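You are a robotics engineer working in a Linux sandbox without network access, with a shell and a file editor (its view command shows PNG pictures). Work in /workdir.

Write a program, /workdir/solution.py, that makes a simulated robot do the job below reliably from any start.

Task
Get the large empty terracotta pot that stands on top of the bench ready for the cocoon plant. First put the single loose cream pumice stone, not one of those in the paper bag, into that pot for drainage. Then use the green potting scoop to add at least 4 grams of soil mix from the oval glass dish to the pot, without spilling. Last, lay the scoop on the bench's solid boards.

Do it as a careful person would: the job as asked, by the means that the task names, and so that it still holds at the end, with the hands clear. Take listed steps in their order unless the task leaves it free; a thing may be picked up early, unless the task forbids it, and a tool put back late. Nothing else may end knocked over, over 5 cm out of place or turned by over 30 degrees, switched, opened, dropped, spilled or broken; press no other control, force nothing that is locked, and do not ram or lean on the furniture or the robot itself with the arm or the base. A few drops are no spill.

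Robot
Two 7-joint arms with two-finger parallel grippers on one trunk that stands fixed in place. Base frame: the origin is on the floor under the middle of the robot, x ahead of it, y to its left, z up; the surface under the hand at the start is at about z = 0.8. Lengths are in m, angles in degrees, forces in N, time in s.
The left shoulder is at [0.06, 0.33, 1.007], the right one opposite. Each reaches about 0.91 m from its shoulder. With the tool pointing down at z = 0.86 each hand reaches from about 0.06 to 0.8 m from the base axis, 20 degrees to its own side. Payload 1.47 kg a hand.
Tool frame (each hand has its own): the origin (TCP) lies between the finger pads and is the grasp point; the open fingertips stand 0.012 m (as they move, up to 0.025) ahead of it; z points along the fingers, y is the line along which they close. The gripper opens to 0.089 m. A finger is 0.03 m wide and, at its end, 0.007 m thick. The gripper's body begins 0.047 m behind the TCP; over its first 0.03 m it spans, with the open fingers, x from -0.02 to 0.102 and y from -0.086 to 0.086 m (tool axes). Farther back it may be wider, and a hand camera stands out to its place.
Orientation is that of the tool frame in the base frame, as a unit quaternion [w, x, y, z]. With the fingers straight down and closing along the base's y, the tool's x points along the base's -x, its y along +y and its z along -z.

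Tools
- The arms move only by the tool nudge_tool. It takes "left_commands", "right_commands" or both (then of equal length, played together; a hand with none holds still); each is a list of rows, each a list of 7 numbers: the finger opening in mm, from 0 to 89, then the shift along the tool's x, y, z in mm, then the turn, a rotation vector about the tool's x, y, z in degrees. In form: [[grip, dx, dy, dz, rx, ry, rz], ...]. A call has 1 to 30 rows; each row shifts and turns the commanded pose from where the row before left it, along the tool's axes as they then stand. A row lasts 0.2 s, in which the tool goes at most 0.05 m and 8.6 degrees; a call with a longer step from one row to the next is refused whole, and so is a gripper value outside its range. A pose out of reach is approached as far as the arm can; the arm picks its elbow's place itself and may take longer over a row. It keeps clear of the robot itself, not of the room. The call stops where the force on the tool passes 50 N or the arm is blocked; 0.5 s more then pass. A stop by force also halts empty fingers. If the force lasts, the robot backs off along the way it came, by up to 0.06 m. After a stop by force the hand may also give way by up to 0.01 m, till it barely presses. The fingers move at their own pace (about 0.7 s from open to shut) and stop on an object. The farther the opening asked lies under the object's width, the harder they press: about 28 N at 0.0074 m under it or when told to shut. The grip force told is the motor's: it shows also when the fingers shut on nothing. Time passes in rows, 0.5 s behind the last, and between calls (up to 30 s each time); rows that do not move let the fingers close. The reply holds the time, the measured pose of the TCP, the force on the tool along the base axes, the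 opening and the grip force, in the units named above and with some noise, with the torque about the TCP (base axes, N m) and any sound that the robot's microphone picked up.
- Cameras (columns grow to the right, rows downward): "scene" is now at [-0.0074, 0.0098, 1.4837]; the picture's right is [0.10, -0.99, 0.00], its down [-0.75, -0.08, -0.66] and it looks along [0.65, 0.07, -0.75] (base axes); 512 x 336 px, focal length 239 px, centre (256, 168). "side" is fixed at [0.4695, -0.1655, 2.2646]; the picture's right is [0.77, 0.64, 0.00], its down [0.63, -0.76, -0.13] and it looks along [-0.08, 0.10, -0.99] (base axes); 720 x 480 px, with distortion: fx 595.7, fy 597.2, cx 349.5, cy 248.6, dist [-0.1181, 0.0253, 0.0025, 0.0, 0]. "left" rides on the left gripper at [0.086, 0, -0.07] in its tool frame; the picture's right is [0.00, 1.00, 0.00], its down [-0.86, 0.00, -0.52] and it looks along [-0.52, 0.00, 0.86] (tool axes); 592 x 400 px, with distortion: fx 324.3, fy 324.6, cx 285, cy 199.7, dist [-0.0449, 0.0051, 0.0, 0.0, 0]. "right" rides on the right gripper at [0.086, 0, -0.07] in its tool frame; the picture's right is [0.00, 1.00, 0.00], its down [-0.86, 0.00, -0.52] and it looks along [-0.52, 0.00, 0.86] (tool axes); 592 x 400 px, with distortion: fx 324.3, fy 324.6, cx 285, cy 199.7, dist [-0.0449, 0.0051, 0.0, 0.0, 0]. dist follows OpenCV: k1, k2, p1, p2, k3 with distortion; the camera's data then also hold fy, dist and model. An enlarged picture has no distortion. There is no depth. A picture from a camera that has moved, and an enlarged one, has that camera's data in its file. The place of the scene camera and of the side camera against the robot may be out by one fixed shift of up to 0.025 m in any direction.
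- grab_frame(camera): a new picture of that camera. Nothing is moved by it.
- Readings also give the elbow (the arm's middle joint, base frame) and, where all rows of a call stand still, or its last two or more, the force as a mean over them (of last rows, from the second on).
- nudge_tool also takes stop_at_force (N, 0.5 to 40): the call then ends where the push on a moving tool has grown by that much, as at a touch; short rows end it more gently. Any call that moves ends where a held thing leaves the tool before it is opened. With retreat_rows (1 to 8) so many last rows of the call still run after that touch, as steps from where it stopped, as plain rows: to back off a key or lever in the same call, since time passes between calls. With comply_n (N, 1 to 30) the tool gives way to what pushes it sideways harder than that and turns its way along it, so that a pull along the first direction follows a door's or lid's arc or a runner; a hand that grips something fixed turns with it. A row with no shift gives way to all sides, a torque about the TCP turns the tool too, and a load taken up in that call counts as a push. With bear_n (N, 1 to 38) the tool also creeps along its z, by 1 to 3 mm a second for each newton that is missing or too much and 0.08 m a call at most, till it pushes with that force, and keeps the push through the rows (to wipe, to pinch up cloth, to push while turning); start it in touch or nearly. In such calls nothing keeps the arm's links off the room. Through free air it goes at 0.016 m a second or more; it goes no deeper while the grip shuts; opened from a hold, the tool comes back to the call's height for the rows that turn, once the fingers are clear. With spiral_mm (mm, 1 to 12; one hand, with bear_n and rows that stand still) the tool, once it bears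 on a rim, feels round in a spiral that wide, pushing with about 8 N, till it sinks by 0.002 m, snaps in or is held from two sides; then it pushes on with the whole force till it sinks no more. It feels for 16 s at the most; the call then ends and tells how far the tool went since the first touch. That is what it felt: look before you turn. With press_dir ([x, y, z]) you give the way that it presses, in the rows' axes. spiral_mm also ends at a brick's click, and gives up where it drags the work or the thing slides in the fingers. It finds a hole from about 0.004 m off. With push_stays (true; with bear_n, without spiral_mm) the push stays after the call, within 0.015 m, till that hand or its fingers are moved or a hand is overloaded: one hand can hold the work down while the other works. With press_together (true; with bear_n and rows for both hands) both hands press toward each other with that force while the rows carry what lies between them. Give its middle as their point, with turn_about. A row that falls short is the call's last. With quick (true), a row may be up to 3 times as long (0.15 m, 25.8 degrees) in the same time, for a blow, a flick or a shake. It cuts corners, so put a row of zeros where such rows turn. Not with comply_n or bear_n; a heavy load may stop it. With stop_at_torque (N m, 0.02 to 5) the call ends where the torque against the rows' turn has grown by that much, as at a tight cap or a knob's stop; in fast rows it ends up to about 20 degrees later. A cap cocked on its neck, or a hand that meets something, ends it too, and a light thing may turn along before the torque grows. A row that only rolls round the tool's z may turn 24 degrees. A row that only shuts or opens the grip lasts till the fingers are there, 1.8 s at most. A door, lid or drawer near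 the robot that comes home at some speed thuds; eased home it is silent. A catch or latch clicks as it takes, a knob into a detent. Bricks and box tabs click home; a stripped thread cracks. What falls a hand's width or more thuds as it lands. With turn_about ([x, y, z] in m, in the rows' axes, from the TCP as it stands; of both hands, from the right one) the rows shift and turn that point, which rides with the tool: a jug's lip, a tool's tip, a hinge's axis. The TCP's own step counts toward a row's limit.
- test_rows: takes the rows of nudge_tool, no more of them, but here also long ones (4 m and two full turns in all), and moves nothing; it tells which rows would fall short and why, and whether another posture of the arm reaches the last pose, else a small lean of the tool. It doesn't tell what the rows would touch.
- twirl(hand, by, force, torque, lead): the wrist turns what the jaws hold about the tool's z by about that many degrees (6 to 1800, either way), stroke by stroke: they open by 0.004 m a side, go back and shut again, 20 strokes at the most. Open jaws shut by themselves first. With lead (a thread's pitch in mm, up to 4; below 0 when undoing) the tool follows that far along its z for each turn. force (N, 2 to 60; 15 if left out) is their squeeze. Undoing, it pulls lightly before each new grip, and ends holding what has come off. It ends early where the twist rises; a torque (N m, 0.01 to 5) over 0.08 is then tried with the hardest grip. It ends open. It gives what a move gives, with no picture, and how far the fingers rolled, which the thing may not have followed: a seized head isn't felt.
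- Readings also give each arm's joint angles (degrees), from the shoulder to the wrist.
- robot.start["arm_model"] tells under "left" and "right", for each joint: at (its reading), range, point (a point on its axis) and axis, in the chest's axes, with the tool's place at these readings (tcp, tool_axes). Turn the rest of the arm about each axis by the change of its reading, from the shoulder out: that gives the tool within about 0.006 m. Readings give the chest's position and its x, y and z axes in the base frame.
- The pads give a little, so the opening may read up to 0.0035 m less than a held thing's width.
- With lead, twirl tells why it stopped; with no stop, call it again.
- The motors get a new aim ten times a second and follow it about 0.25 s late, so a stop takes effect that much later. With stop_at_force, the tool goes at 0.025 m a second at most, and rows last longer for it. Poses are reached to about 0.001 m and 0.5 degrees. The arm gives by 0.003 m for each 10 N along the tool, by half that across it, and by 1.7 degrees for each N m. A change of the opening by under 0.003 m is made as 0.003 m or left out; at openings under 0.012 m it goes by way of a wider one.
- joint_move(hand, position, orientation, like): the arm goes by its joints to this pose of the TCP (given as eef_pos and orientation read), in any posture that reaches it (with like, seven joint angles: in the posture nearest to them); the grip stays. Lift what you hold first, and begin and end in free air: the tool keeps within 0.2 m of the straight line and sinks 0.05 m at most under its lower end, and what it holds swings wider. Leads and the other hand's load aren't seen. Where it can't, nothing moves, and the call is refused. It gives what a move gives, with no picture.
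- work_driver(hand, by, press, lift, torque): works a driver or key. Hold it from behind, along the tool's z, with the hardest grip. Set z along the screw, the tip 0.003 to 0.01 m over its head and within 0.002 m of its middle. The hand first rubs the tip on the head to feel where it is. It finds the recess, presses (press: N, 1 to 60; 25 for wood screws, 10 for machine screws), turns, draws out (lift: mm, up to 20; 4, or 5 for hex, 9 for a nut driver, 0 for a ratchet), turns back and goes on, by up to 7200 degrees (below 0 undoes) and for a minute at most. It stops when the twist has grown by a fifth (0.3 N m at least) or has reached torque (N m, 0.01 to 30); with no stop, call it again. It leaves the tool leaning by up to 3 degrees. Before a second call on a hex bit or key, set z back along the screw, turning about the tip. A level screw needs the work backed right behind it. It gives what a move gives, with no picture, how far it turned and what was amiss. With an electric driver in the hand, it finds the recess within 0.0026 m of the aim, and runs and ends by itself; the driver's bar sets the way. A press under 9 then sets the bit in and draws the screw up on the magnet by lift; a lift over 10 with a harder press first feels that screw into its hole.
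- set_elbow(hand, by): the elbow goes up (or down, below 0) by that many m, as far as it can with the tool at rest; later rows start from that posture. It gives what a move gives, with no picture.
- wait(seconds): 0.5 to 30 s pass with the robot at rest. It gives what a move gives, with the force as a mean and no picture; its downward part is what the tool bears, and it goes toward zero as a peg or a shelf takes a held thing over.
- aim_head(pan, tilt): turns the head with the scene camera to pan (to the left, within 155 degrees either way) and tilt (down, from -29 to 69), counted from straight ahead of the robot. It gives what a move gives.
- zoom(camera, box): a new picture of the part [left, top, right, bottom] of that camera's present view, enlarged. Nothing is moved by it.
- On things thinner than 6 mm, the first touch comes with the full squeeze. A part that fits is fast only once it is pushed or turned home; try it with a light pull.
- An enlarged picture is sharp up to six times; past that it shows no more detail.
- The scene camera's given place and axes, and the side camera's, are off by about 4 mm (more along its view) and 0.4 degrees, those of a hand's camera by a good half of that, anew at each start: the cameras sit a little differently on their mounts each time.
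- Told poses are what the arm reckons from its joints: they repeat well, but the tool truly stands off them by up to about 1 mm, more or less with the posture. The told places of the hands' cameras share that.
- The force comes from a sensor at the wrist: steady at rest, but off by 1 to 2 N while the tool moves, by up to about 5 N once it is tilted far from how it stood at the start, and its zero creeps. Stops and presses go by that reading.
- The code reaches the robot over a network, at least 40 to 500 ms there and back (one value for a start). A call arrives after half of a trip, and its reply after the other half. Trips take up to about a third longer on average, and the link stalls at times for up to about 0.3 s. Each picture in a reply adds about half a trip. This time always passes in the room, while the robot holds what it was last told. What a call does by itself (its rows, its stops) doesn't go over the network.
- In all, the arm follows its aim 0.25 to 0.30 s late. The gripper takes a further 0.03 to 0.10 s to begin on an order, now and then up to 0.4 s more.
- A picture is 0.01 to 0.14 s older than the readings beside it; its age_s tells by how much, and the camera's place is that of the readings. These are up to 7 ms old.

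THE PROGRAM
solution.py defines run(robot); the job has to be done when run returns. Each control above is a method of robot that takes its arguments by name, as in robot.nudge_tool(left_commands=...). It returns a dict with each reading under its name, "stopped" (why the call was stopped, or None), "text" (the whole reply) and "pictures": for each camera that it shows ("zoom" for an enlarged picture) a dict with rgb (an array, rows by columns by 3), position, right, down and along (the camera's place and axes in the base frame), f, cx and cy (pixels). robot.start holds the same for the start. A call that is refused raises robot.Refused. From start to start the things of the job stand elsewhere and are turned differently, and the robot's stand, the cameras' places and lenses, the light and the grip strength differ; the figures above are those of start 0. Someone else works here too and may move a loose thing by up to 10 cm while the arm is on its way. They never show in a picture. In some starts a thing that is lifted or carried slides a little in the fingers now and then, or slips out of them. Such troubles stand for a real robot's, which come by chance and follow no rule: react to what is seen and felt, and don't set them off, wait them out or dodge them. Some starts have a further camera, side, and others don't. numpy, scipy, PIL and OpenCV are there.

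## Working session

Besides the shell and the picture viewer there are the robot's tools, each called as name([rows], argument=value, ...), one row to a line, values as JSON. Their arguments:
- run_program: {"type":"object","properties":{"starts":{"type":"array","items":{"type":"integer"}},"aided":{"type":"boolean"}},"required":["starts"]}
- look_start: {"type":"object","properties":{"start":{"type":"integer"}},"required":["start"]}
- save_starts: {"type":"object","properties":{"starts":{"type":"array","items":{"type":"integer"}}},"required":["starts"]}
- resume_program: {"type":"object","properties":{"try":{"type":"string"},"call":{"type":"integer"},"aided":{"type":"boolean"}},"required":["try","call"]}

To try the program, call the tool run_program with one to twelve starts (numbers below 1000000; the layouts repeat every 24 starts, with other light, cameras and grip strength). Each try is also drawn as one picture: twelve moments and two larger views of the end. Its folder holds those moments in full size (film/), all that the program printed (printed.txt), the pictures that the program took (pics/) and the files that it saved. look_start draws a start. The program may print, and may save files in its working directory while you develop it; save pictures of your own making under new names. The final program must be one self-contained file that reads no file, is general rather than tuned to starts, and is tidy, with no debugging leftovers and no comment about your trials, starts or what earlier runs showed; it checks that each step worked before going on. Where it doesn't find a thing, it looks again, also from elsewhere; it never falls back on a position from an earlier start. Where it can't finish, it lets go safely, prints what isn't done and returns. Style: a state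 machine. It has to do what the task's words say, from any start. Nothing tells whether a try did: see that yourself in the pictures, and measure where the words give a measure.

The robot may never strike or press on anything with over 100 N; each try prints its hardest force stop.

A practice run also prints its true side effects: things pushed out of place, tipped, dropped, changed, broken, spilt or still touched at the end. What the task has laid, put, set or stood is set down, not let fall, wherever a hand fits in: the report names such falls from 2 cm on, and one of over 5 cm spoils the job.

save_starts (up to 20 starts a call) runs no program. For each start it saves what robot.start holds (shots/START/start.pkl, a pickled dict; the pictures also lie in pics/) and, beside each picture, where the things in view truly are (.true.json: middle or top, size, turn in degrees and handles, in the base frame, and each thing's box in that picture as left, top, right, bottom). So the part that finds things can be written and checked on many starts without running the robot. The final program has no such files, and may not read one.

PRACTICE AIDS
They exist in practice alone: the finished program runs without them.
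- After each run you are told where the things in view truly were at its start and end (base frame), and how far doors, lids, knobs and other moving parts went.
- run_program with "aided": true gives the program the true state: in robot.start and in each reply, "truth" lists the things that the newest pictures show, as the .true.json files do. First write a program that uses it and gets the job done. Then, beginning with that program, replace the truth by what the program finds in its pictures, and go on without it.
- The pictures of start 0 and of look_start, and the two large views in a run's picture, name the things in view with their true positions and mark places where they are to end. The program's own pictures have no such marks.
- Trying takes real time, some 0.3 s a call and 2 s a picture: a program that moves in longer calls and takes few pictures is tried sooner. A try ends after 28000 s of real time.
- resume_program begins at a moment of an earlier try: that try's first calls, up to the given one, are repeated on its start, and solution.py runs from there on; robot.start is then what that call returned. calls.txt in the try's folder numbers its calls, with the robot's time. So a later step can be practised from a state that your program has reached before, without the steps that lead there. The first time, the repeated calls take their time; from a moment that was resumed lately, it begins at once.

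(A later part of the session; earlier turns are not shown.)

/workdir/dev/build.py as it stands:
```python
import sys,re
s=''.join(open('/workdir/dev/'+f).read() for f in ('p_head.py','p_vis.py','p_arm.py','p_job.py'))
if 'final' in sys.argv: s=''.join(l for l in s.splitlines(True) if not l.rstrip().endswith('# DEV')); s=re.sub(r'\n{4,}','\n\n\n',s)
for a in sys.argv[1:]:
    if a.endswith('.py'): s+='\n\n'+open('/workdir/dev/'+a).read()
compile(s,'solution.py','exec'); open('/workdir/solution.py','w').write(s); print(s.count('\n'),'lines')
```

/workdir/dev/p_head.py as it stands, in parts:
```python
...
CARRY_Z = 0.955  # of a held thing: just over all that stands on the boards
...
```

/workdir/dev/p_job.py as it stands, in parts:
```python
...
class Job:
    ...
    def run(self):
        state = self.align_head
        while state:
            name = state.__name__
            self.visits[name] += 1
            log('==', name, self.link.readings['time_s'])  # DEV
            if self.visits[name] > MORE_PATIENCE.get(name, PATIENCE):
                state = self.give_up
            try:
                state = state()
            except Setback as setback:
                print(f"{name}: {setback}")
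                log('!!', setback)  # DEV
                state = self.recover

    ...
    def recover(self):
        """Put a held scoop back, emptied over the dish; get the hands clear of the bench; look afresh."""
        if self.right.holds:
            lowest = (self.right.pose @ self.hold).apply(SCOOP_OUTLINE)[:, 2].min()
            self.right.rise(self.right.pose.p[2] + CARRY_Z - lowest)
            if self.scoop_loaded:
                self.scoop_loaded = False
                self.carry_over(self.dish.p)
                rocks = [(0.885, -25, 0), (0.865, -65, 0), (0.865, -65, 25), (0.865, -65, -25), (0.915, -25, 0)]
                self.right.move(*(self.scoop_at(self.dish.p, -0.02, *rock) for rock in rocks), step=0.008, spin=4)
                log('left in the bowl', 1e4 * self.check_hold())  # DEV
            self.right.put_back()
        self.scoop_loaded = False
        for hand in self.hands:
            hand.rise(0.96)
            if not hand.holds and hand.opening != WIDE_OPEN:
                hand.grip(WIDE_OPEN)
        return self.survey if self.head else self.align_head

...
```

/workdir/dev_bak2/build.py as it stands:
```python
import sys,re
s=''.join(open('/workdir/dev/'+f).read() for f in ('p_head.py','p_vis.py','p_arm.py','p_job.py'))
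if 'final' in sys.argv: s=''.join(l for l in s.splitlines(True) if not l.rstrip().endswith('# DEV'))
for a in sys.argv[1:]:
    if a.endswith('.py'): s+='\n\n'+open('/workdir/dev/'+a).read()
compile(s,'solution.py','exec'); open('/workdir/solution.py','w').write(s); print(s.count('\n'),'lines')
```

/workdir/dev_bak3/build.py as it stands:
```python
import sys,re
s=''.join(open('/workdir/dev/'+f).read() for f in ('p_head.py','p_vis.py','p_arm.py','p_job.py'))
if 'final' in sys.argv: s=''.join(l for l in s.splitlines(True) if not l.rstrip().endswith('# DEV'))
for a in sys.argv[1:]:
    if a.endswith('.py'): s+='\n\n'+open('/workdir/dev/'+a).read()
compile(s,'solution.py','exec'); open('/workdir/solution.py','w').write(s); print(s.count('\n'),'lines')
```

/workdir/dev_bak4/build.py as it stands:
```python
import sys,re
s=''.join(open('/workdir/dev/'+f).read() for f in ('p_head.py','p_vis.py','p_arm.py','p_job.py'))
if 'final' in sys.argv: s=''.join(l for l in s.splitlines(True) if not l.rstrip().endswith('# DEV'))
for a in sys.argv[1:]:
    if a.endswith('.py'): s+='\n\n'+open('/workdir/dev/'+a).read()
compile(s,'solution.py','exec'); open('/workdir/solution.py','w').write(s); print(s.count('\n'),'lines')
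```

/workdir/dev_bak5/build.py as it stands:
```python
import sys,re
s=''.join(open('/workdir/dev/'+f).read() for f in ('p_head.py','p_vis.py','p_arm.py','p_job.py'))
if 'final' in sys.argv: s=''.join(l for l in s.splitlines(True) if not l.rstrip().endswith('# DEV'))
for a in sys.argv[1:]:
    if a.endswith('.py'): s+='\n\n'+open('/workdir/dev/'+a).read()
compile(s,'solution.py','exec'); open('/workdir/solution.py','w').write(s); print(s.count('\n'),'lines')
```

```bash
cd /workdir/dev; ls f_*.py; for f in f_*.py; do echo "--- $f"; cat $f; done | head -120
```

```text
f_move.py
f_paths.py
f_stone.py
--- f_move.py
# fault: things seem to have been moved by 10 cm after they were last seen
import random
def _off():
    return 0.1 * toward(random.uniform(0, 360))
def _once(name, change):
    old = getattr(Job, name)
    def new(self):
        if self.visits[name] == 1:
            random.seed(int(self.pot[0] * 1e5) + len(name)); change(self); log('FAULT', name)
        return old(self)
    new.__name__ = name
    setattr(Job, name, new)
def _stone(j): j.stone = j.stone + _off()
def _pot(j): j.pot = j.pot + _off()
def _dish(j): j.dish = Pose(j.dish.p + _off(), j.dish.R)
def _scoop(j): j.scoop = Pose(j.scoop.p + _off(), j.scoop.R @ turn('z', random.uniform(-30, 30)))
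for n, c in (('pick_stone', _stone), ('place_stone', _pot), ('pick_scoop', _scoop), ('dig', _dish), ('pour', _pot), ('check_job', _pot)):
    _once(n, c)
--- f_paths.py
# faults by layout; the stone is skipped unless the mode needs it
_POTS = {0:(0.388,-0.229),1:(0.408,-0.222),2:(0.45,-0.2),3:(0.371,-0.214),4:(0.418,-0.123),5:(0.359,-0.159),6:(0.471,-0.194),7:(0.387,-0.175),8:(0.4,-0.15),9:(0.339,-0.145),10:(0.423,-0.209),11:(0.364,-0.155),12:(0.4,-0.1),14:(0.467,-0.144),15:(0.367,-0.191),16:(0.375,-0.146),17:(0.34,-0.113),18:(0.312,-0.162),19:(0.431,-0.169),20:(0.295,-0.152),21:(0.409,-0.197)}
_MODES = {0:'pot40',12:'pot100',2:'near',14:'mouth',18:'rim1',17:'loaded',20:'rim2',19:'dish',4:'shoulder'}
def _mode(j):
    if not hasattr(j,'mode'):
        k=min(_MODES,key=lambda k:np.hypot(*(j.pot[:2]-_POTS[k]))); j.mode=_MODES[k]; log('MODE',k,j.mode); print('MODE',j.mode)
    return j.mode
def _wrap(name):
    def deco(f):
        old=getattr(Job,name)
        def new(self): return f(self,old)
        new.__name__=name; setattr(Job,name,new)
    return deco
@_wrap('find_stone')
def _(j,old):
    if _mode(j) in ('giveup_stone','refuse'):
        if j.mode=='refuse':
            def no(self,*a): raise Refusal('FAULT')
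            Hand._swing=no
        return old(j)
    j.bare_floor=j.look_into_pot(); j.stone_in_pot=True
    return j.survey

def _drop(j,*poses):
    j.right.move(*poses,step=0.012,spin=4); j.right.grip(0.03); j.right.grip(0.0); raise Setback('FAULT')
def _held(j,p,h,pitch): return Pose(p,scoop_axes(h,pitch))@j.hold.inverse()
@_wrap('dig')
def _(j,old):
    if j.visits['dig']==1 and j.mode not in ('loaded',):
        h=j.right; S=j.scoop_at
        if j.mode=='near':
            g=_held(j,at_height(j.pot+[-0.085,-0.03,0],0.92),-75,5); h.travel(g.raised(.1)); _drop(j,g)
        if j.mode=='shoulder':
            g=_held(j,[0.33,-0.33,0.98],0,-25); h.travel(g); _drop(j,_held(j,[0.30,-0.33,0.88],0,-25))
        h.travel(S(j.dish.p,-0.06,0.97,-20))
        if j.mode=='dish': _drop(j,S(j.dish.p,0.06,0.93,-20))
        if j.mode=='rim1': _drop(j,S(j.dish.p,-0.08,0.93,0))
        if j.mode=='rim2': _drop(j,S(j.dish.p+[0.08,0.02,0],0.12,0.93,0))
        j.carry_over(j.pot)
        if j.mode=='mouth': _drop(j,S(j.pot,0.075,0.93,0))
        if j.mode=='pot40': _drop(j,S(j.pot,0.008,0.893,-40))
        if j.mode=='pot100': _drop(j,S(j.pot,0.008,0.893,-40),S(j.pot,-0.008,0.905,-90))
    return old(j)
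@_wrap('pour')
def _(j,old):
    if j.visits['pour']==1 and j.mode=='loaded':
        j.carry_over(j.pot); raise Setback('FAULT')
    return old(j)
--- f_stone.py
# fault: the stone falls out over the dish; the job ends once the stone is in the pot
_place = Job.place_stone
def place_stone(self):
    if self.visits['place_stone'] == 1:
        h = self.left; k = int(self.pot[1] * 1000) % 3
        h.move(Pose(at_height(self.dish.p + [0.0, 0.04 * (k - 1), 0], 0.96), h.pose.R))
        h.grip(0.05); h.grip(0.0)
        raise Setback('FAULT')
    return _place(self)
Job.place_stone = place_stone
def pick_scoop(self):
    return None
Job.pick_scoop = pick_scoop
```

```bash
cd /workdir/dev; python - <<'EOF'
def sub(fn, old, new):
    s = open(fn).read()
    assert s.count(old) == 1, (fn, old, s.count(old))
    open(fn, 'w').write(s.replace(old, new))
sub('p_job.py', "(0.865, -65, -25), (0.915, -25, 0)]", "(0.865, -65, -25), (CARRY_Z, -10, 0)]")
sub('p_job.py', "            except Setback as setback:\n                print(f\"{name}: {setback}\")", "            except (Setback, ValueError, cv2.error) as setback:  # the last two: a picture that shows too little\n                print(f\"{name}: {setback}\")")
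EOF
python build.py f_paths.py; awk 'length>120' p_*.py | grep -v "# DEV" | head
```

```text
1318 lines
```

run_program(starts=[0,12,14,17,18,19,4])

```text
start 0: the program ran to its end; ended at 215 s after 111 calls; force stops 0; side effects: none; picture: runs/035_start0/film.png
truly, at the start (base frame, m): pumice stone middle [0.36, 0.382, 0.811], turned -6.0 degrees; large terracotta pot middle [0.388, -0.229, 0.849], turned -116.0 degrees; green potting scoop middle [0.402, -0.37, 0.804], turned 9.0 degrees; oval glass dish middle [0.39, 0.1, 0.826], turned -90.0 degrees; potting bench top [0.46, 0.05, 0.8], turned -90.0 degrees; cocoon plant leaf middle [0.528, -0.027, 0.805], turned 40.0 degrees; cocoon plant leaf middle [0.583, 0.041, 0.805], turned -70.0 degrees; cream glazed pot middle [0.575, -0.335, 0.858], turned -90.0 degrees
truly, at the end (base frame, m): pumice stone middle [0.36, 0.382, 0.811], turned -6.0 degrees; large terracotta pot middle [0.388, -0.229, 0.849], turned -116.0 degrees; green potting scoop middle [0.434, -0.399, 0.804], turned 60.0 degrees; oval glass dish middle [0.39, 0.1, 0.826], turned -90.0 degrees; potting bench top [0.46, 0.05, 0.8], turned -90.0 degrees; lid middle [0.6, 0.605, 0.894], turned -90.0 degrees; pebble cup middle [0.575, -0.495, 0.838], turned -90.0 degrees; fertiliser jar middle [0.6, 0.605, 0.849], turned -90.0 degrees; cream glazed pot middle [0.575, -0.335, 0.858], turned -90.0 degrees; fertiliser saucer middle [0.625, 0.44, 0.809], turned -90.0 degrees; kitchen scale tare button middle [0.509, 0.74, 0.819], slid to -0.0 (shut 0.0, open 0.002); moisture meter middle [0.675, -0.668, 0.813], turned -90.0 degrees; tweezer spoon middle [0.581, 0.285, 0.805], turned 70.0 degrees; pot saucer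 middle [0.575, -0.71, 0.81], turned -90.0 degrees; sprung prong of the tweezer spoon middle [0.565, 0.261, 0.805], turned to -0.0 degrees (shut 0.0, open 15.0)
truly, parts that move: kitchen scale tare button slides from 0 (shut) to 2 (open) mm: -0 at the start, -0 to -0 on the way, -0 at the end; sprung prong of the tweezer spoon turns from 0 (shut) to 15 (open) degrees: -0 at the start, -0 to -0 on the way, -0 at the end; tool drawer slides from 0 (shut) to 320 (open) mm: 0 at the start, 0 to 0 on the way, 0 at the end; cloth drawer slides from 0 (shut) to 320 (open) mm: 0 at the start, 0 to 0 on the way, 0 at the end
MODE pot40
dig: the right hand lost what it held
soil area 38.0 poured 11.8 {'survey': 3, 'pick_scoop': 3, 'dig': 2, 'lay_scoop': 2}
Done: the stone and the soil mix are in the pot, and the scoop lies on the bench.

start 12: the program ran to its end; ended at 197 s after 127 calls; force stops 0; side effects: none; picture: runs/035_start12/film.png
truly, at the start (base frame, m): pumice stone middle [0.409, 0.459, 0.811], turned 68.0 degrees; large terracotta pot middle [0.4, -0.1, 0.849], turned -90.0 degrees; green potting scoop middle [0.454, -0.341, 0.804], turned 82.0 degrees; oval glass dish middle [0.39, 0.15, 0.826], turned -90.0 degrees; potting bench top [0.46, 0.1, 0.8], turned -90.0 degrees; cream glazed pot middle [0.575, -0.285, 0.858], turned -90.0 degrees; shrivelled leaf middle [0.543, -0.132, 0.803], turned -55.0 degrees; cocoon plant leaf middle [0.528, 0.022, 0.805], turned 40.0 degrees; cocoon plant leaf middle [0.572, -0.053, 0.805], turned -140.0 degrees; cocoon plant leaf middle [0.583, 0.091, 0.805], turned -70.0 degrees; sprung prong of the tweezer spoon middle [0.565, 0.311, 0.805], turned to -0.0 degrees (shut 0.0,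 open 15.0)
truly, at the end (base frame, m): pumice stone middle [0.409, 0.459, 0.811], turned 68.0 degrees; large terracotta pot middle [0.4, -0.1, 0.849], turned -90.0 degrees; green potting scoop middle [0.395, -0.372, 0.804], turned 60.0 degrees; oval glass dish middle [0.39, 0.15, 0.826], turned -90.0 degrees; potting bench top [0.46, 0.1, 0.8], turned -90.0 degrees; lid middle [0.6, 0.655, 0.894], turned -90.0 degrees; pebble cup middle [0.575, -0.445, 0.838], turned -90.0 degrees; fertiliser jar middle [0.6, 0.655, 0.849], turned -90.0 degrees; fertiliser saucer middle [0.625, 0.49, 0.809], turned -90.0 degrees; cream glazed pot middle [0.575, -0.285, 0.858], turned -90.0 degrees; tweezer spoon middle [0.581, 0.335, 0.805], turned 70.0 degrees; pot saucer middle [0.575, -0.66, 0.81], turned -90.0 degrees; moisture meter middle [0.675, -0.618, 0.813], turned -90.0 degrees
truly, parts that move: sprung prong of the tweezer spoon turns from 0 (shut) to 15 (open) degrees: -0 at the start, -0 to -0 on the way, -0 at the end; tool drawer slides from 0 (shut) to 320 (open) mm: 0 at the start, 0 to 0 on the way, 0 at the end; cloth drawer slides from 0 (shut) to 320 (open) mm: 0 at the start, 0 to 0 on the way, 0 at the end
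MODE pot100
pick_scoop: the right hand lost what it held
dig: the right hand lost what it held
soil area 36.9 poured 11.8 {'survey': 4, 'pick_scoop': 4, 'recover': 2, 'dig': 2, 'lay_scoop': 2}
Done: the stone and the soil mix are in the pot, and the scoop lies on the bench.

start 14: the program ran to its end; ended at 186 s after 111 calls; force stops 0; side effects: none; picture: runs/035_start14/film.png
truly, at the start (base frame, m): pumice stone middle [0.295, 0.269, 0.811], turned -150.0 degrees; large terracotta pot middle [0.467, -0.144, 0.849], turned -172.0 degrees; green potting scoop middle [0.333, -0.361, 0.804], turned 126.0 degrees; oval glass dish middle [0.44, 0.1, 0.826], turned -90.0 degrees; potting bench top [0.51, 0.05, 0.8], turned -90.0 degrees; cocoon plant leaf middle [0.578, -0.028, 0.805], turned 40.0 degrees
truly, at the end (base frame, m): pumice stone middle [0.295, 0.269, 0.811], turned -150.0 degrees; large terracotta pot middle [0.467, -0.144, 0.849], turned -172.0 degrees; green potting scoop middle [0.38, -0.36, 0.804], turned 59.0 degrees; oval glass dish middle [0.44, 0.1, 0.826], turned -90.0 degrees; potting bench top [0.51, 0.05, 0.8], turned -90.0 degrees; lid middle [0.65, 0.605, 0.894], turned -90.0 degrees; pebble cup middle [0.625, -0.495, 0.838], turned -90.0 degrees; fertiliser jar middle [0.65, 0.605, 0.849], turned -90.0 degrees; cream glazed pot middle [0.625, -0.335, 0.858], turned -90.0 degrees; fertiliser saucer middle [0.675, 0.44, 0.809], turned -90.0 degrees
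truly, parts that move: tool drawer slides from 0 (shut) to 320 (open) mm: 0 at the start, 0 to 0 on the way, 0 at the end; cloth drawer slides from 0 (shut) to 320 (open) mm: 0 at the start, 0 to 0 on the way, 0 at the end; sprung prong of the tweezer spoon turns from 0 (shut) to 15 (open) degrees: -0 at the start, -0 to -0 on the way, -0 at the end
MODE mouth
dig: the right hand lost what it held
soil area 36.6 poured 12.6 {'survey': 3, 'pick_scoop': 3, 'dig': 2, 'lay_scoop': 2}
Done: the stone and the soil mix are in the pot, and the scoop lies on the bench.

start 17: the program ran to its end; ended at 210 s after 103 calls; force stops 0; side effects: none; picture: runs/035_start17/film.png
truly, at the start (base frame, m): pumice stone middle [0.237, 0.481, 0.811], turned 87.0 degrees; large terracotta pot middle [0.34, -0.113, 0.849], turned 61.0 degrees; green potting scoop middle [0.456, -0.363, 0.804], turned -78.0 degrees; oval glass dish middle [0.39, 0.15, 0.826], turned -90.0 degrees; potting bench top [0.46, 0.1, 0.8], turned -90.0 degrees; shrivelled leaf middle [0.543, -0.132, 0.803], turned -55.0 degrees; cream glazed pot middle [0.575, -0.285, 0.858], turned -90.0 degrees; cocoon plant leaf middle [0.572, -0.053, 0.805], turned -140.0 degrees; cocoon plant leaf middle [0.528, 0.022, 0.805], turned 40.0 degrees; cocoon plant leaf middle [0.583, 0.091, 0.805], turned -70.0 degrees
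truly, at the end (base frame, m): pumice stone middle [0.237, 0.481, 0.811], turned 87.0 degrees; large terracotta pot middle [0.34, -0.113, 0.849], turned 61.0 degrees; green potting scoop middle [0.46, -0.36, 0.804], turned 90.0 degrees; oval glass dish middle [0.39, 0.15, 0.826], turned -90.0 degrees; potting bench top [0.46, 0.1, 0.8], turned -90.0 degrees; lid middle [0.6, 0.655, 0.894], turned -90.0 degrees; pebble cup middle [0.575, -0.445, 0.838], turned -90.0 degrees; fertiliser jar middle [0.6, 0.655, 0.849], turned -90.0 degrees; fertiliser saucer middle [0.625, 0.49, 0.809], turned -90.0 degrees; cream glazed pot middle [0.575, -0.285, 0.858], turned -90.0 degrees; tweezer spoon middle [0.581, 0.335, 0.805], turned 70.0 degrees; pot saucer middle [0.575, -0.66, 0.81], turned -90.0 degrees; moisture meter middle [0.675, -0.618, 0.813], turned -90.0 degrees
truly, parts that move: sprung prong of the tweezer spoon turns from 0 (shut) to 15 (open) degrees: -0 at the start, -0 to -0 on the way, -0 at the end; tool drawer slides from 0 (shut) to 320 (open) mm: 0 at the start, 0 to 0 on the way, 0 at the end; cloth drawer slides from 0 (shut) to 320 (open) mm: 0 at the start, 0 to 0 on the way, 0 at the end
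MODE loaded
pour: FAULT
soil area 30.3 poured 11.4 {'survey': 3, 'pick_scoop': 2, 'dig': 2, 'pour': 2}
Done: the stone and the soil mix are in the pot, and the scoop lies on the bench.

start 18: the program ran to its end; ended at 150 s after 87 calls; force stops 0; side effects: leaf was pushed out of place; picture: runs/035_start18/film.png
truly, at the start (base frame, m): pumice stone middle [0.512, 0.345, 0.811], turned 18.0 degrees; large terracotta pot middle [0.312, -0.162, 0.849], turned 148.0 degrees; green potting scoop middle [0.421, -0.35, 0.804], turned -53.0 degrees; oval glass dish middle [0.39, 0.1, 0.826], turned -90.0 degrees; potting bench top [0.46, 0.05, 0.8], turned -90.0 degrees; cream glazed pot middle [0.575, -0.335, 0.858], turned -90.0 degrees; shrivelled leaf middle [0.543, -0.182, 0.803], turned -55.0 degrees; cocoon plant leaf middle [0.528, -0.028, 0.805], turned 40.0 degrees; cocoon plant leaf middle [0.583, 0.041, 0.805], turned -70.0 degrees; sprung prong of the tweezer spoon middle [0.565, 0.261, 0.805], turned to -0.0 degrees (shut 0.0, open 15.0); cocoon plant leaf middle [0.572, -0.103, 0.805], turned -140.0 degrees; tweezer spoon middle [0.581, 0.285, 0.805], turned 70.0 degrees
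truly, at the end (base frame, m): pumice stone middle [0.512, 0.345, 0.811], turned 18.0 degrees; large terracotta pot middle [0.312, -0.162, 0.849], turned 148.0 degrees; green potting scoop middle [0.418, -0.346, 0.804], turned 60.0 degrees; oval glass dish middle [0.39, 0.1, 0.826], turned -90.0 degrees; potting bench top [0.46, 0.05, 0.8], turned -90.0 degrees; lid middle [0.6, 0.605, 0.894], turned -90.0 degrees; pebble cup middle [0.575, -0.495, 0.838], turned -90.0 degrees; fertiliser jar middle [0.6, 0.605, 0.849], turned -90.0 degrees; cream glazed pot middle [0.575, -0.335, 0.858], turned -90.0 degrees; fertiliser saucer middle [0.625, 0.44, 0.809], turned -90.0 degrees; kitchen scale tare button middle [0.509, 0.74, 0.819], slid to -0.0 (shut 0.0, open 0.002); moisture meter middle [0.675, -0.668, 0.813], turned -90.0 degrees; pot saucer middle [0.575, -0.71, 0.81], turned -90.0 degrees; tweezer spoon middle [0.581, 0.285, 0.805], turned 70.0 degrees
truly, parts that move: sprung prong of the tweezer spoon turns from 0 (shut) to 15 (open) degrees: -0 at the start, -0 to -0 on the way, -0 at the end; kitchen scale tare button slides from 0 (shut) to 2 (open) mm: -0 at the start, -0 to -0 on the way, -0 at the end; tool drawer slides from 0 (shut) to 320 (open) mm: 0 at the start, 0 to 0 on the way, 0 at the end; cloth drawer slides from 0 (shut) to 320 (open) mm: 0 at the start, 0 to 0 on the way, 0 at the end
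MODE rim1
dig: the right hand lost what it held
soil area 35.3 poured 14.2 {'survey': 3, 'pick_scoop': 2, 'dig': 2}
Done: the stone and the soil mix are in the pot, and the scoop lies on the bench.

start 19: the program ran to its end; ended at 179 s after 105 calls; force stops 0; side effects: none; picture: runs/035_start19/film.png
truly, at the start (base frame, m): pumice stone middle [0.259, 0.318, 0.811], turned 108.0 degrees; large terracotta pot middle [0.431, -0.169, 0.849], turned -178.0 degrees; green potting scoop middle [0.414, -0.433, 0.804], turned 106.0 degrees; oval glass dish middle [0.346, 0.112, 0.826], turned 101.0 degrees; potting bench top [0.46, 0.05, 0.8], turned -90.0 degrees; cocoon plant leaf middle [0.528, -0.028, 0.805], turned 40.0 degrees; cocoon plant leaf middle [0.583, 0.041, 0.805], turned -70.0 degrees; cream glazed pot middle [0.575, -0.335, 0.858], turned -90.0 degrees; shrivelled leaf middle [0.543, -0.182, 0.803], turned -55.0 degrees; sprung prong of the tweezer spoon middle [0.565, 0.261, 0.805], turned to -0.0 degrees (shut 0.0, open 15.0); cocoon plant leaf middle [0.572, -0.103, 0.805], turned -140.0 degrees; tool drawer middle [0.416, 0.05, 0.705], slid to 0.0 (shut 0.0, open 0.32); tweezer spoon middle [0.581, 0.285, 0.805], turned 70.0 degrees
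truly, at the end (base frame, m): pumice stone middle [0.259, 0.318, 0.811], turned 108.0 degrees; large terracotta pot middle [0.431, -0.169, 0.849], turned -178.0 degrees; green potting scoop middle [0.395, -0.443, 0.804], turned 60.0 degrees; oval glass dish middle [0.346, 0.112, 0.826], turned 101.0 degrees; potting bench top [0.46, 0.05, 0.8], turned -90.0 degrees; lid middle [0.6, 0.605, 0.894], turned -90.0 degrees; pebble cup middle [0.575, -0.495, 0.838], turned -90.0 degrees; fertiliser jar middle [0.6, 0.605, 0.849], turned -90.0 degrees; cream glazed pot middle [0.575, -0.335, 0.858], turned -90.0 degrees; fertiliser saucer middle [0.625, 0.44, 0.809], turned -90.0 degrees; kitchen scale tare button middle [0.509, 0.74, 0.819], slid to -0.0 (shut 0.0, open 0.002); moisture meter middle [0.675, -0.668, 0.813], turned -90.0 degrees; tweezer spoon middle [0.581, 0.285, 0.805], turned 70.0 degrees; pot saucer middle [0.575, -0.71, 0.81], turned -90.0 degrees; sprung prong of the tweezer spoon middle [0.565, 0.261, 0.805], turned to -0.0 degrees (shut 0.0, open 15.0)
truly, parts that move: sprung prong of the tweezer spoon turns from 0 (shut) to 15 (open) degrees: -0 at the start, -0 to -0 on the way, -0 at the end; tool drawer slides from 0 (shut) to 320 (open) mm: 0 at the start, 0 to 0 on the way, 0 at the end; kitchen scale tare button slides from 0 (shut) to 2 (open) mm: -0 at the start, -0 to -0 on the way, -0 at the end; cloth drawer slides from 0 (shut) to 320 (open) mm: 0 at the start, 0 to 0 on the way, 0 at the end
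MODE dish
pick_scoop: the right hand lost what it held
dig: the right hand lost what it held
soil area 36.0 poured 15.6 {'survey': 4, 'pick_scoop': 3, 'recover': 2, 'dig': 2}
Done: the stone and the soil mix are in the pot, and the scoop lies on the bench.

start 4: the program ran to its end; ended at 141 s after 95 calls; force stops 0; side effects: big spoon on the floor; big spoon was dropped, not set down; green potting scoop was let fall 76 cm into its place; picture: runs/035_start4/film.png
truly, at the start (base frame, m): pumice stone middle [0.514, 0.363, 0.811], turned 177.0 degrees; large terracotta pot middle [0.418, -0.123, 0.849], turned -176.0 degrees; green potting scoop middle [0.348, -0.296, 0.804], turned 154.0 degrees; oval glass dish middle [0.398, 0.137, 0.826], turned -90.0 degrees; potting bench top [0.51, 0.05, 0.8], turned -90.0 degrees; shrivelled leaf middle [0.593, -0.182, 0.803], turned -55.0 degrees; cocoon plant leaf middle [0.578, -0.028, 0.805], turned 40.0 degrees; cocoon plant leaf middle [0.622, -0.103, 0.805], turned -140.0 degrees; cocoon plant leaf middle [0.633, 0.041, 0.805], turned -70.0 degrees; cream glazed pot middle [0.625, -0.335, 0.858], turned -90.0 degrees; sprung prong of the tweezer spoon middle [0.615, 0.261, 0.805], turned to -0.0 degrees (shut 0.0, open 15.0); tool drawer middle [0.466, 0.05, 0.705], slid to 0.0 (shut 0.0, open 0.32); tweezer spoon middle [0.631, 0.285, 0.805], turned 70.0 degrees
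truly, at the end (base frame, m): pumice stone middle [0.514, 0.363, 0.811], turned 177.0 degrees; large terracotta pot middle [0.418, -0.123, 0.849], turned -176.0 degrees; green potting scoop middle [0.237, -0.33, 0.004], turned -130.0 degrees; oval glass dish middle [0.398, 0.137, 0.826], turned -90.0 degrees; potting bench top [0.51, 0.05, 0.8], turned -90.0 degrees; lid middle [0.65, 0.605, 0.894], turned -90.0 degrees; pebble cup middle [0.625, -0.495, 0.838], turned -90.0 degrees; fertiliser jar middle [0.65, 0.605, 0.849], turned -90.0 degrees; cream glazed pot middle [0.625, -0.335, 0.858], turned -90.0 degrees; fertiliser saucer middle [0.675, 0.44, 0.809], turned -90.0 degrees; kitchen scale tare button middle [0.559, 0.74, 0.819], slid to -0.0 (shut 0.0, open 0.002)
truly, parts that move: sprung prong of the tweezer spoon turns from 0 (shut) to 15 (open) degrees: -0 at the start, -0 to -0 on the way, -0 at the end; tool drawer slides from 0 (shut) to 320 (open) mm: 0 at the start, 0 to 0 on the way, 0 at the end; kitchen scale tare button slides from 0 (shut) to 2 (open) mm: -0 at the start, -0 to -0 on the way, -0 at the end; cloth drawer slides from 0 (shut) to 320 (open) mm: 0 at the start, 0 to 0 on the way, -0 at the end
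MODE shoulder
dig: the right hand lost what it held
fetch_scoop: the place is out of the right hand's reach
fetch_scoop: the place is out of the right hand's reach
fetch_scoop: the place is out of the right hand's reach
fetch_scoop: the place is out of the right hand's reach
fetch_scoop: the place is out of the right hand's reach
fetch_scoop: the place is out of the right hand's reach
fetch_scoop: the place is out of the right hand's reach
Not done: the pot is not seen to hold 4 g of soil mix; the scoop has not been laid on the boards.
```

View /workdir/runs/035_start18/film.png

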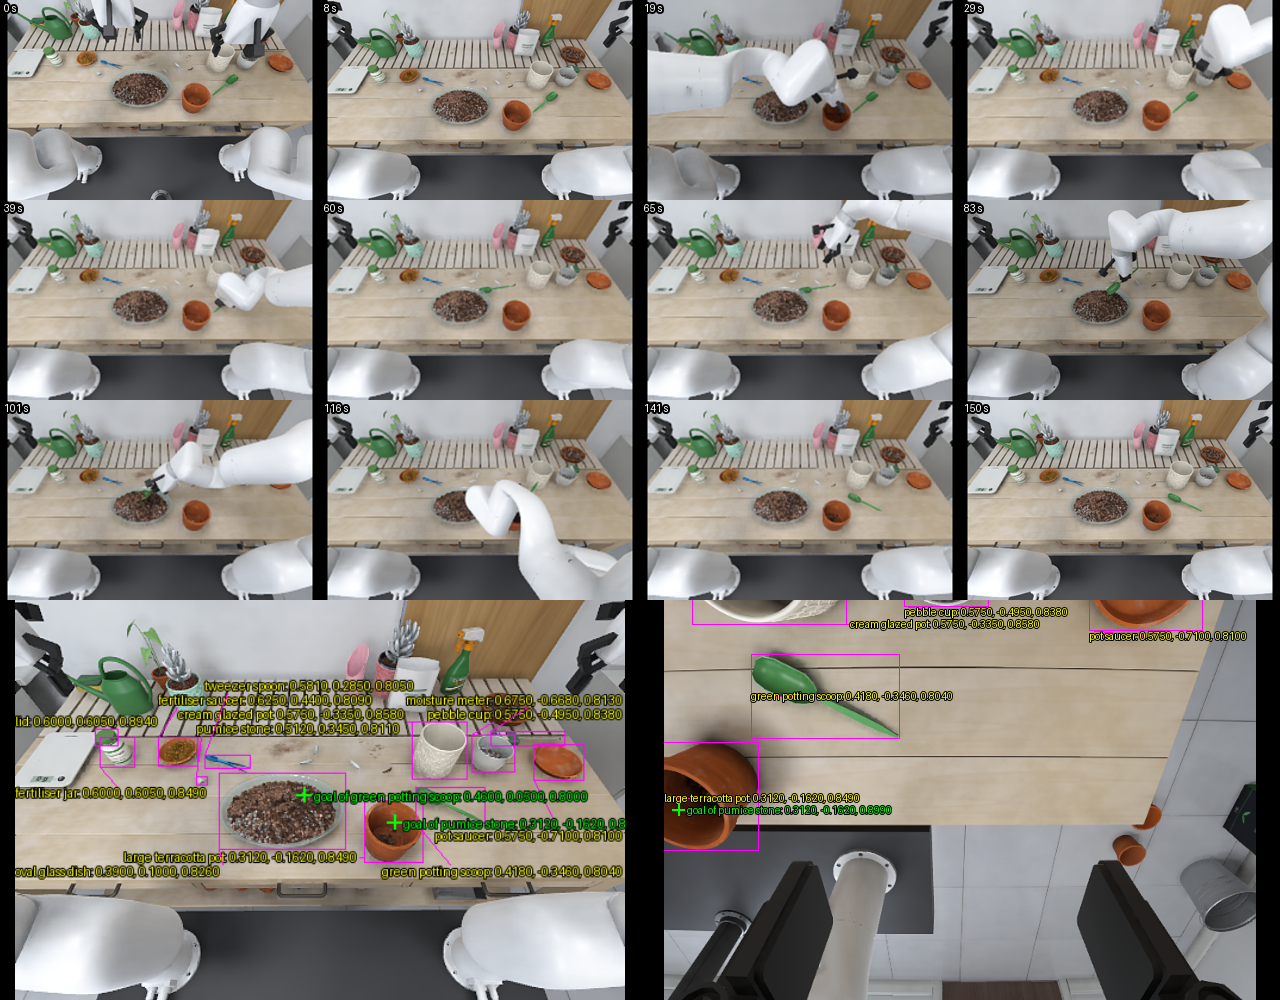

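```bash
cd /workdir/runs; sed -n '/== dig/,/== pour/p' 035_start18/log.txt | grep -v "^dish\|^pot" | sed -E 's/\([-0-9 ]{14,}\)//' | cut -c1-150 | head -42; ls 035_start18/pics | grep scene.png | tr '\n' ' '; echo; sed -n '/== dig/,/== fetch/p' 035_start4/log.txt | cut -c1-120 | head -20
```

```text
== dig 42.3
  nudge t 43.6 right (0.409 -0.3379 1.05) w 0.0101 F (0.3 0.1 0)  None
  joint t 47.6 right (0.4685 -0.0324 1.05) w 0.0101  None
  nudge t 48.7 right (0.4683 -0.0332 1.026) w 0.0101 F (0.6 0 -0.1)  None
  nudge t 50.8 right (0.486 -0.0628 0.9512) w 0.0101 F (0.2 0.5 -0.1)  None
  nudge t 52 right (0.486 -0.0626 0.9513) w 0.03 F (0.3 0.3 0.2)  None
  nudge t 53.3 right (0.486 -0.0626 0.9513) w 0 F (0.3 0.2 0.1)  None
!! the right hand lost what it held
== recover 53.3
  nudge t 54.9 right (0.486 -0.0626 0.9513) w 0.0884 F (0.3 0.3 0.1)  None
== survey 54.9
  nudge t 56.5 right (0.4858 -0.0634 1.05) w 0.0884 F (0.4 0 -0.2)  None
  joint t 59.8 right (0.4408 -0.499 1.16) w 0.0884  None
scoop 0.8458 (0.526 -0.092 0.8112) 100
== pick_scoop 59.8
lean 26
  nudge t 63.1 right (0.4396 -0.5004 1.16) w 0.0884 F (0.4 0.1 0.4)  None
  joint t 65.5 right (0.5279 -0.1057 1.05) w 0.0884  None
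  nudge t 66.4 right (0.529 -0.1052 1.032) w 0.0884 F (0.4 0.2 0.1)  None
scoop 0.9283 (0.52 -0.082 0.8112) 105
scoop at (0.5224 -0.0869 0.8112) 105.4
  nudge t 68.7 right (0.5254 -0.1007 0.8996) w 0.034 F (0.4 0.2 0.3)  None
scoop 0.9282 (0.5204 -0.0809 0.8112) 105
scoop at (0.5221 -0.0868 0.8112) 105.2
  nudge t 70.5 right (0.525 -0.0989 0.8614) w 0.034 F (0.4 0.3 0.2)  None
  nudge t 73.3 right (0.5266 -0.1008 0.8299) w 0.0344 F (0.2 0.2 0.8)  stopped in row 10 (right hand): the force on the tool changed by as much as was
  nudge t 74.3 right (0.5262 -0.1005 0.8319) w 0.034 F (0.2 0.3 0)  None
  nudge t 75.7 right (0.526 -0.1005 0.8318) w 0.0101 F (0.2 0.2 0.2)  None
  nudge t 77 right (0.5258 -0.1004 0.8519) w 0.0101 F (0.3 0.2 -0.2)  None
inward (0 0 0)
  nudge t 79 right (0.5261 -0.1016 0.9842) w 0.0101 F (0.3 0.3 -0.2)  None
== dig 79
carry (23.65 6.619 9.544 109.7 22.03 64.17 -96.61)
  nudge t 81 right (0.4457 0.0075 0.9765) w 0.0101 F (0.5 0.2 0.1)  None
hold 0.972 (0.0071 0.001 0.0191) 20.01 0.2571 load 0
  nudge t 83 right (0.4575 -0.0151 0.9744) w 0.0101 F (0.5 -0.2 0)  None
  nudge t 84.6 right (0.4585 -0.0189 0.9607) w 0.0101 F (0.4 0.4 0.2)  None
  nudge t 90.9 right (0.4313 0.0287 0.887) w 0.0101 F (0.8 -0.7 0.6)  None
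  nudge t 93.7 right (0.4326 0.0254 0.9304) w 0.0101 F (0.3 0.3 -0.1)  None
hold 0.9019 (0.0082 0.0013 0.0169) 22.39 -0.1955 load 12.49
  nudge t 100.8 right (0.4293 0.0214 0.9258) w 0.0101 F (-0.2 0.9 -0.2)  None
  nudge t 102.4 right (0.4331 0.0238 0.9266) w 0.0101 F (0.4 0.1 -0.4)  None
000_scene.png 005_scene.png 010_scene.png 019_scene.png 047_scene.png 066_scene.png 
== dig 41.1
  nudge t 42.4 right (0.4115 -0.2999 1.049) w 0.0097 F (0.1 -0.3 -0.2) (78 -18 -71 108 -2 100 -142) None
  joint t 46.1 right (0.3285 -0.3312 1.05) w 0.0097 (5 -38 -3 136 -2 86 2) None
  nudge t 47.3 right (0.3281 -0.3307 1.004) w 0.0097 F (-0.1 0 0.3) (4 -39 -4 144 -2 79 2) None
  nudge t 49.8 right (0.2981 -0.33 0.9033) w 0.0097 F (-0.1 -0.2 0) (4 -42 -4 162 -3 63 2) None
  nudge t 50.9 right (0.298 -0.33 0.9033) w 0.0296 F (-0.1 -0.2 0.1) (4 -42 -4 162 -3 63 2) None
  nudge t 52 right (0.298 -0.33 0.9033) w 0 F (-0.1 -0.2 0) (4 -42 -4 162 -3 63 2) None
!! the right hand lost what it held
== recover 52
  nudge t 53.1 right (0.2975 -0.3303 0.9596) w 0 F (-0.2 0 0) (4 -46 -3 155 -2 74 2) None
  nudge t 54.8 right (0.2978 -0.3302 0.9597) w 0.0889 F (0.1 0 -0.1) (4 -45 -3 154 -2 74 2) None
== survey 54.8
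  nudge t 56.3 right (0.2978 -0.3297 1.05) w 0.0889 F (-0.1 -0.2 0.1) (4 -45 -3 140 -2 89 2) None
  joint t 58.1 right (0.44 -0.5008 1.16) w 0.0889 (1 -10 -22 95 -3 95 -21) None
pot 0.8185 (0.4207 -0.1273 0.898)
dish 0.8847 (0.402 0.134 0.84) 90
scoop 0.5735 (0.732 0.628 0.8112) 75
== pick_scoop 58.1
lean None
== fetch_scoop 58.1
```

```bash
cd /workdir/runs/035_start18/pics; ls | grep -v json | tr '\n' ' '; python - <<'EOF'
import cv2,numpy as np
ims=[cv2.resize(cv2.imread(f)[95:185,210:360],None,fx=2.8,fy=2.8,interpolation=cv2.INTER_CUBIC) for f in ('019_scene.png','047_scene.png','066_scene.png')]
cv2.imwrite('/tmp/leaf.png',np.hstack(ims))
EOF
```

```text
000_left.png 000_right.png 000_scene.png 000_side.png 005_scene.png 007_right.png 010_scene.png 015_left.png 016_left.png 019_scene.png 024_right.png 026_right.png 047_scene.png 052_right.png 054_right.png 064_right.png 066_scene.png 071_right.png 075_right.png 079_right.png 080_right.png 084_right.png 089_right.png 096_right.png 103_left.png 104_left.png 
```

View /tmp/leaf.png

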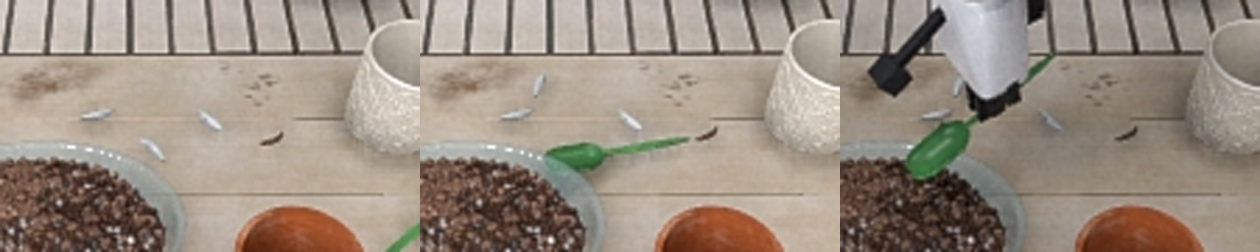

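```bash
cd /workdir/dev; python build.py final; cp /workdir/solution.py /workdir/dev/final_a.py; grep -c "FAULT\|DEV" /workdir/solution.py; awk 'length>120' /workdir/solution.py | wc -l
```

```text
1238 lines
0
0
```

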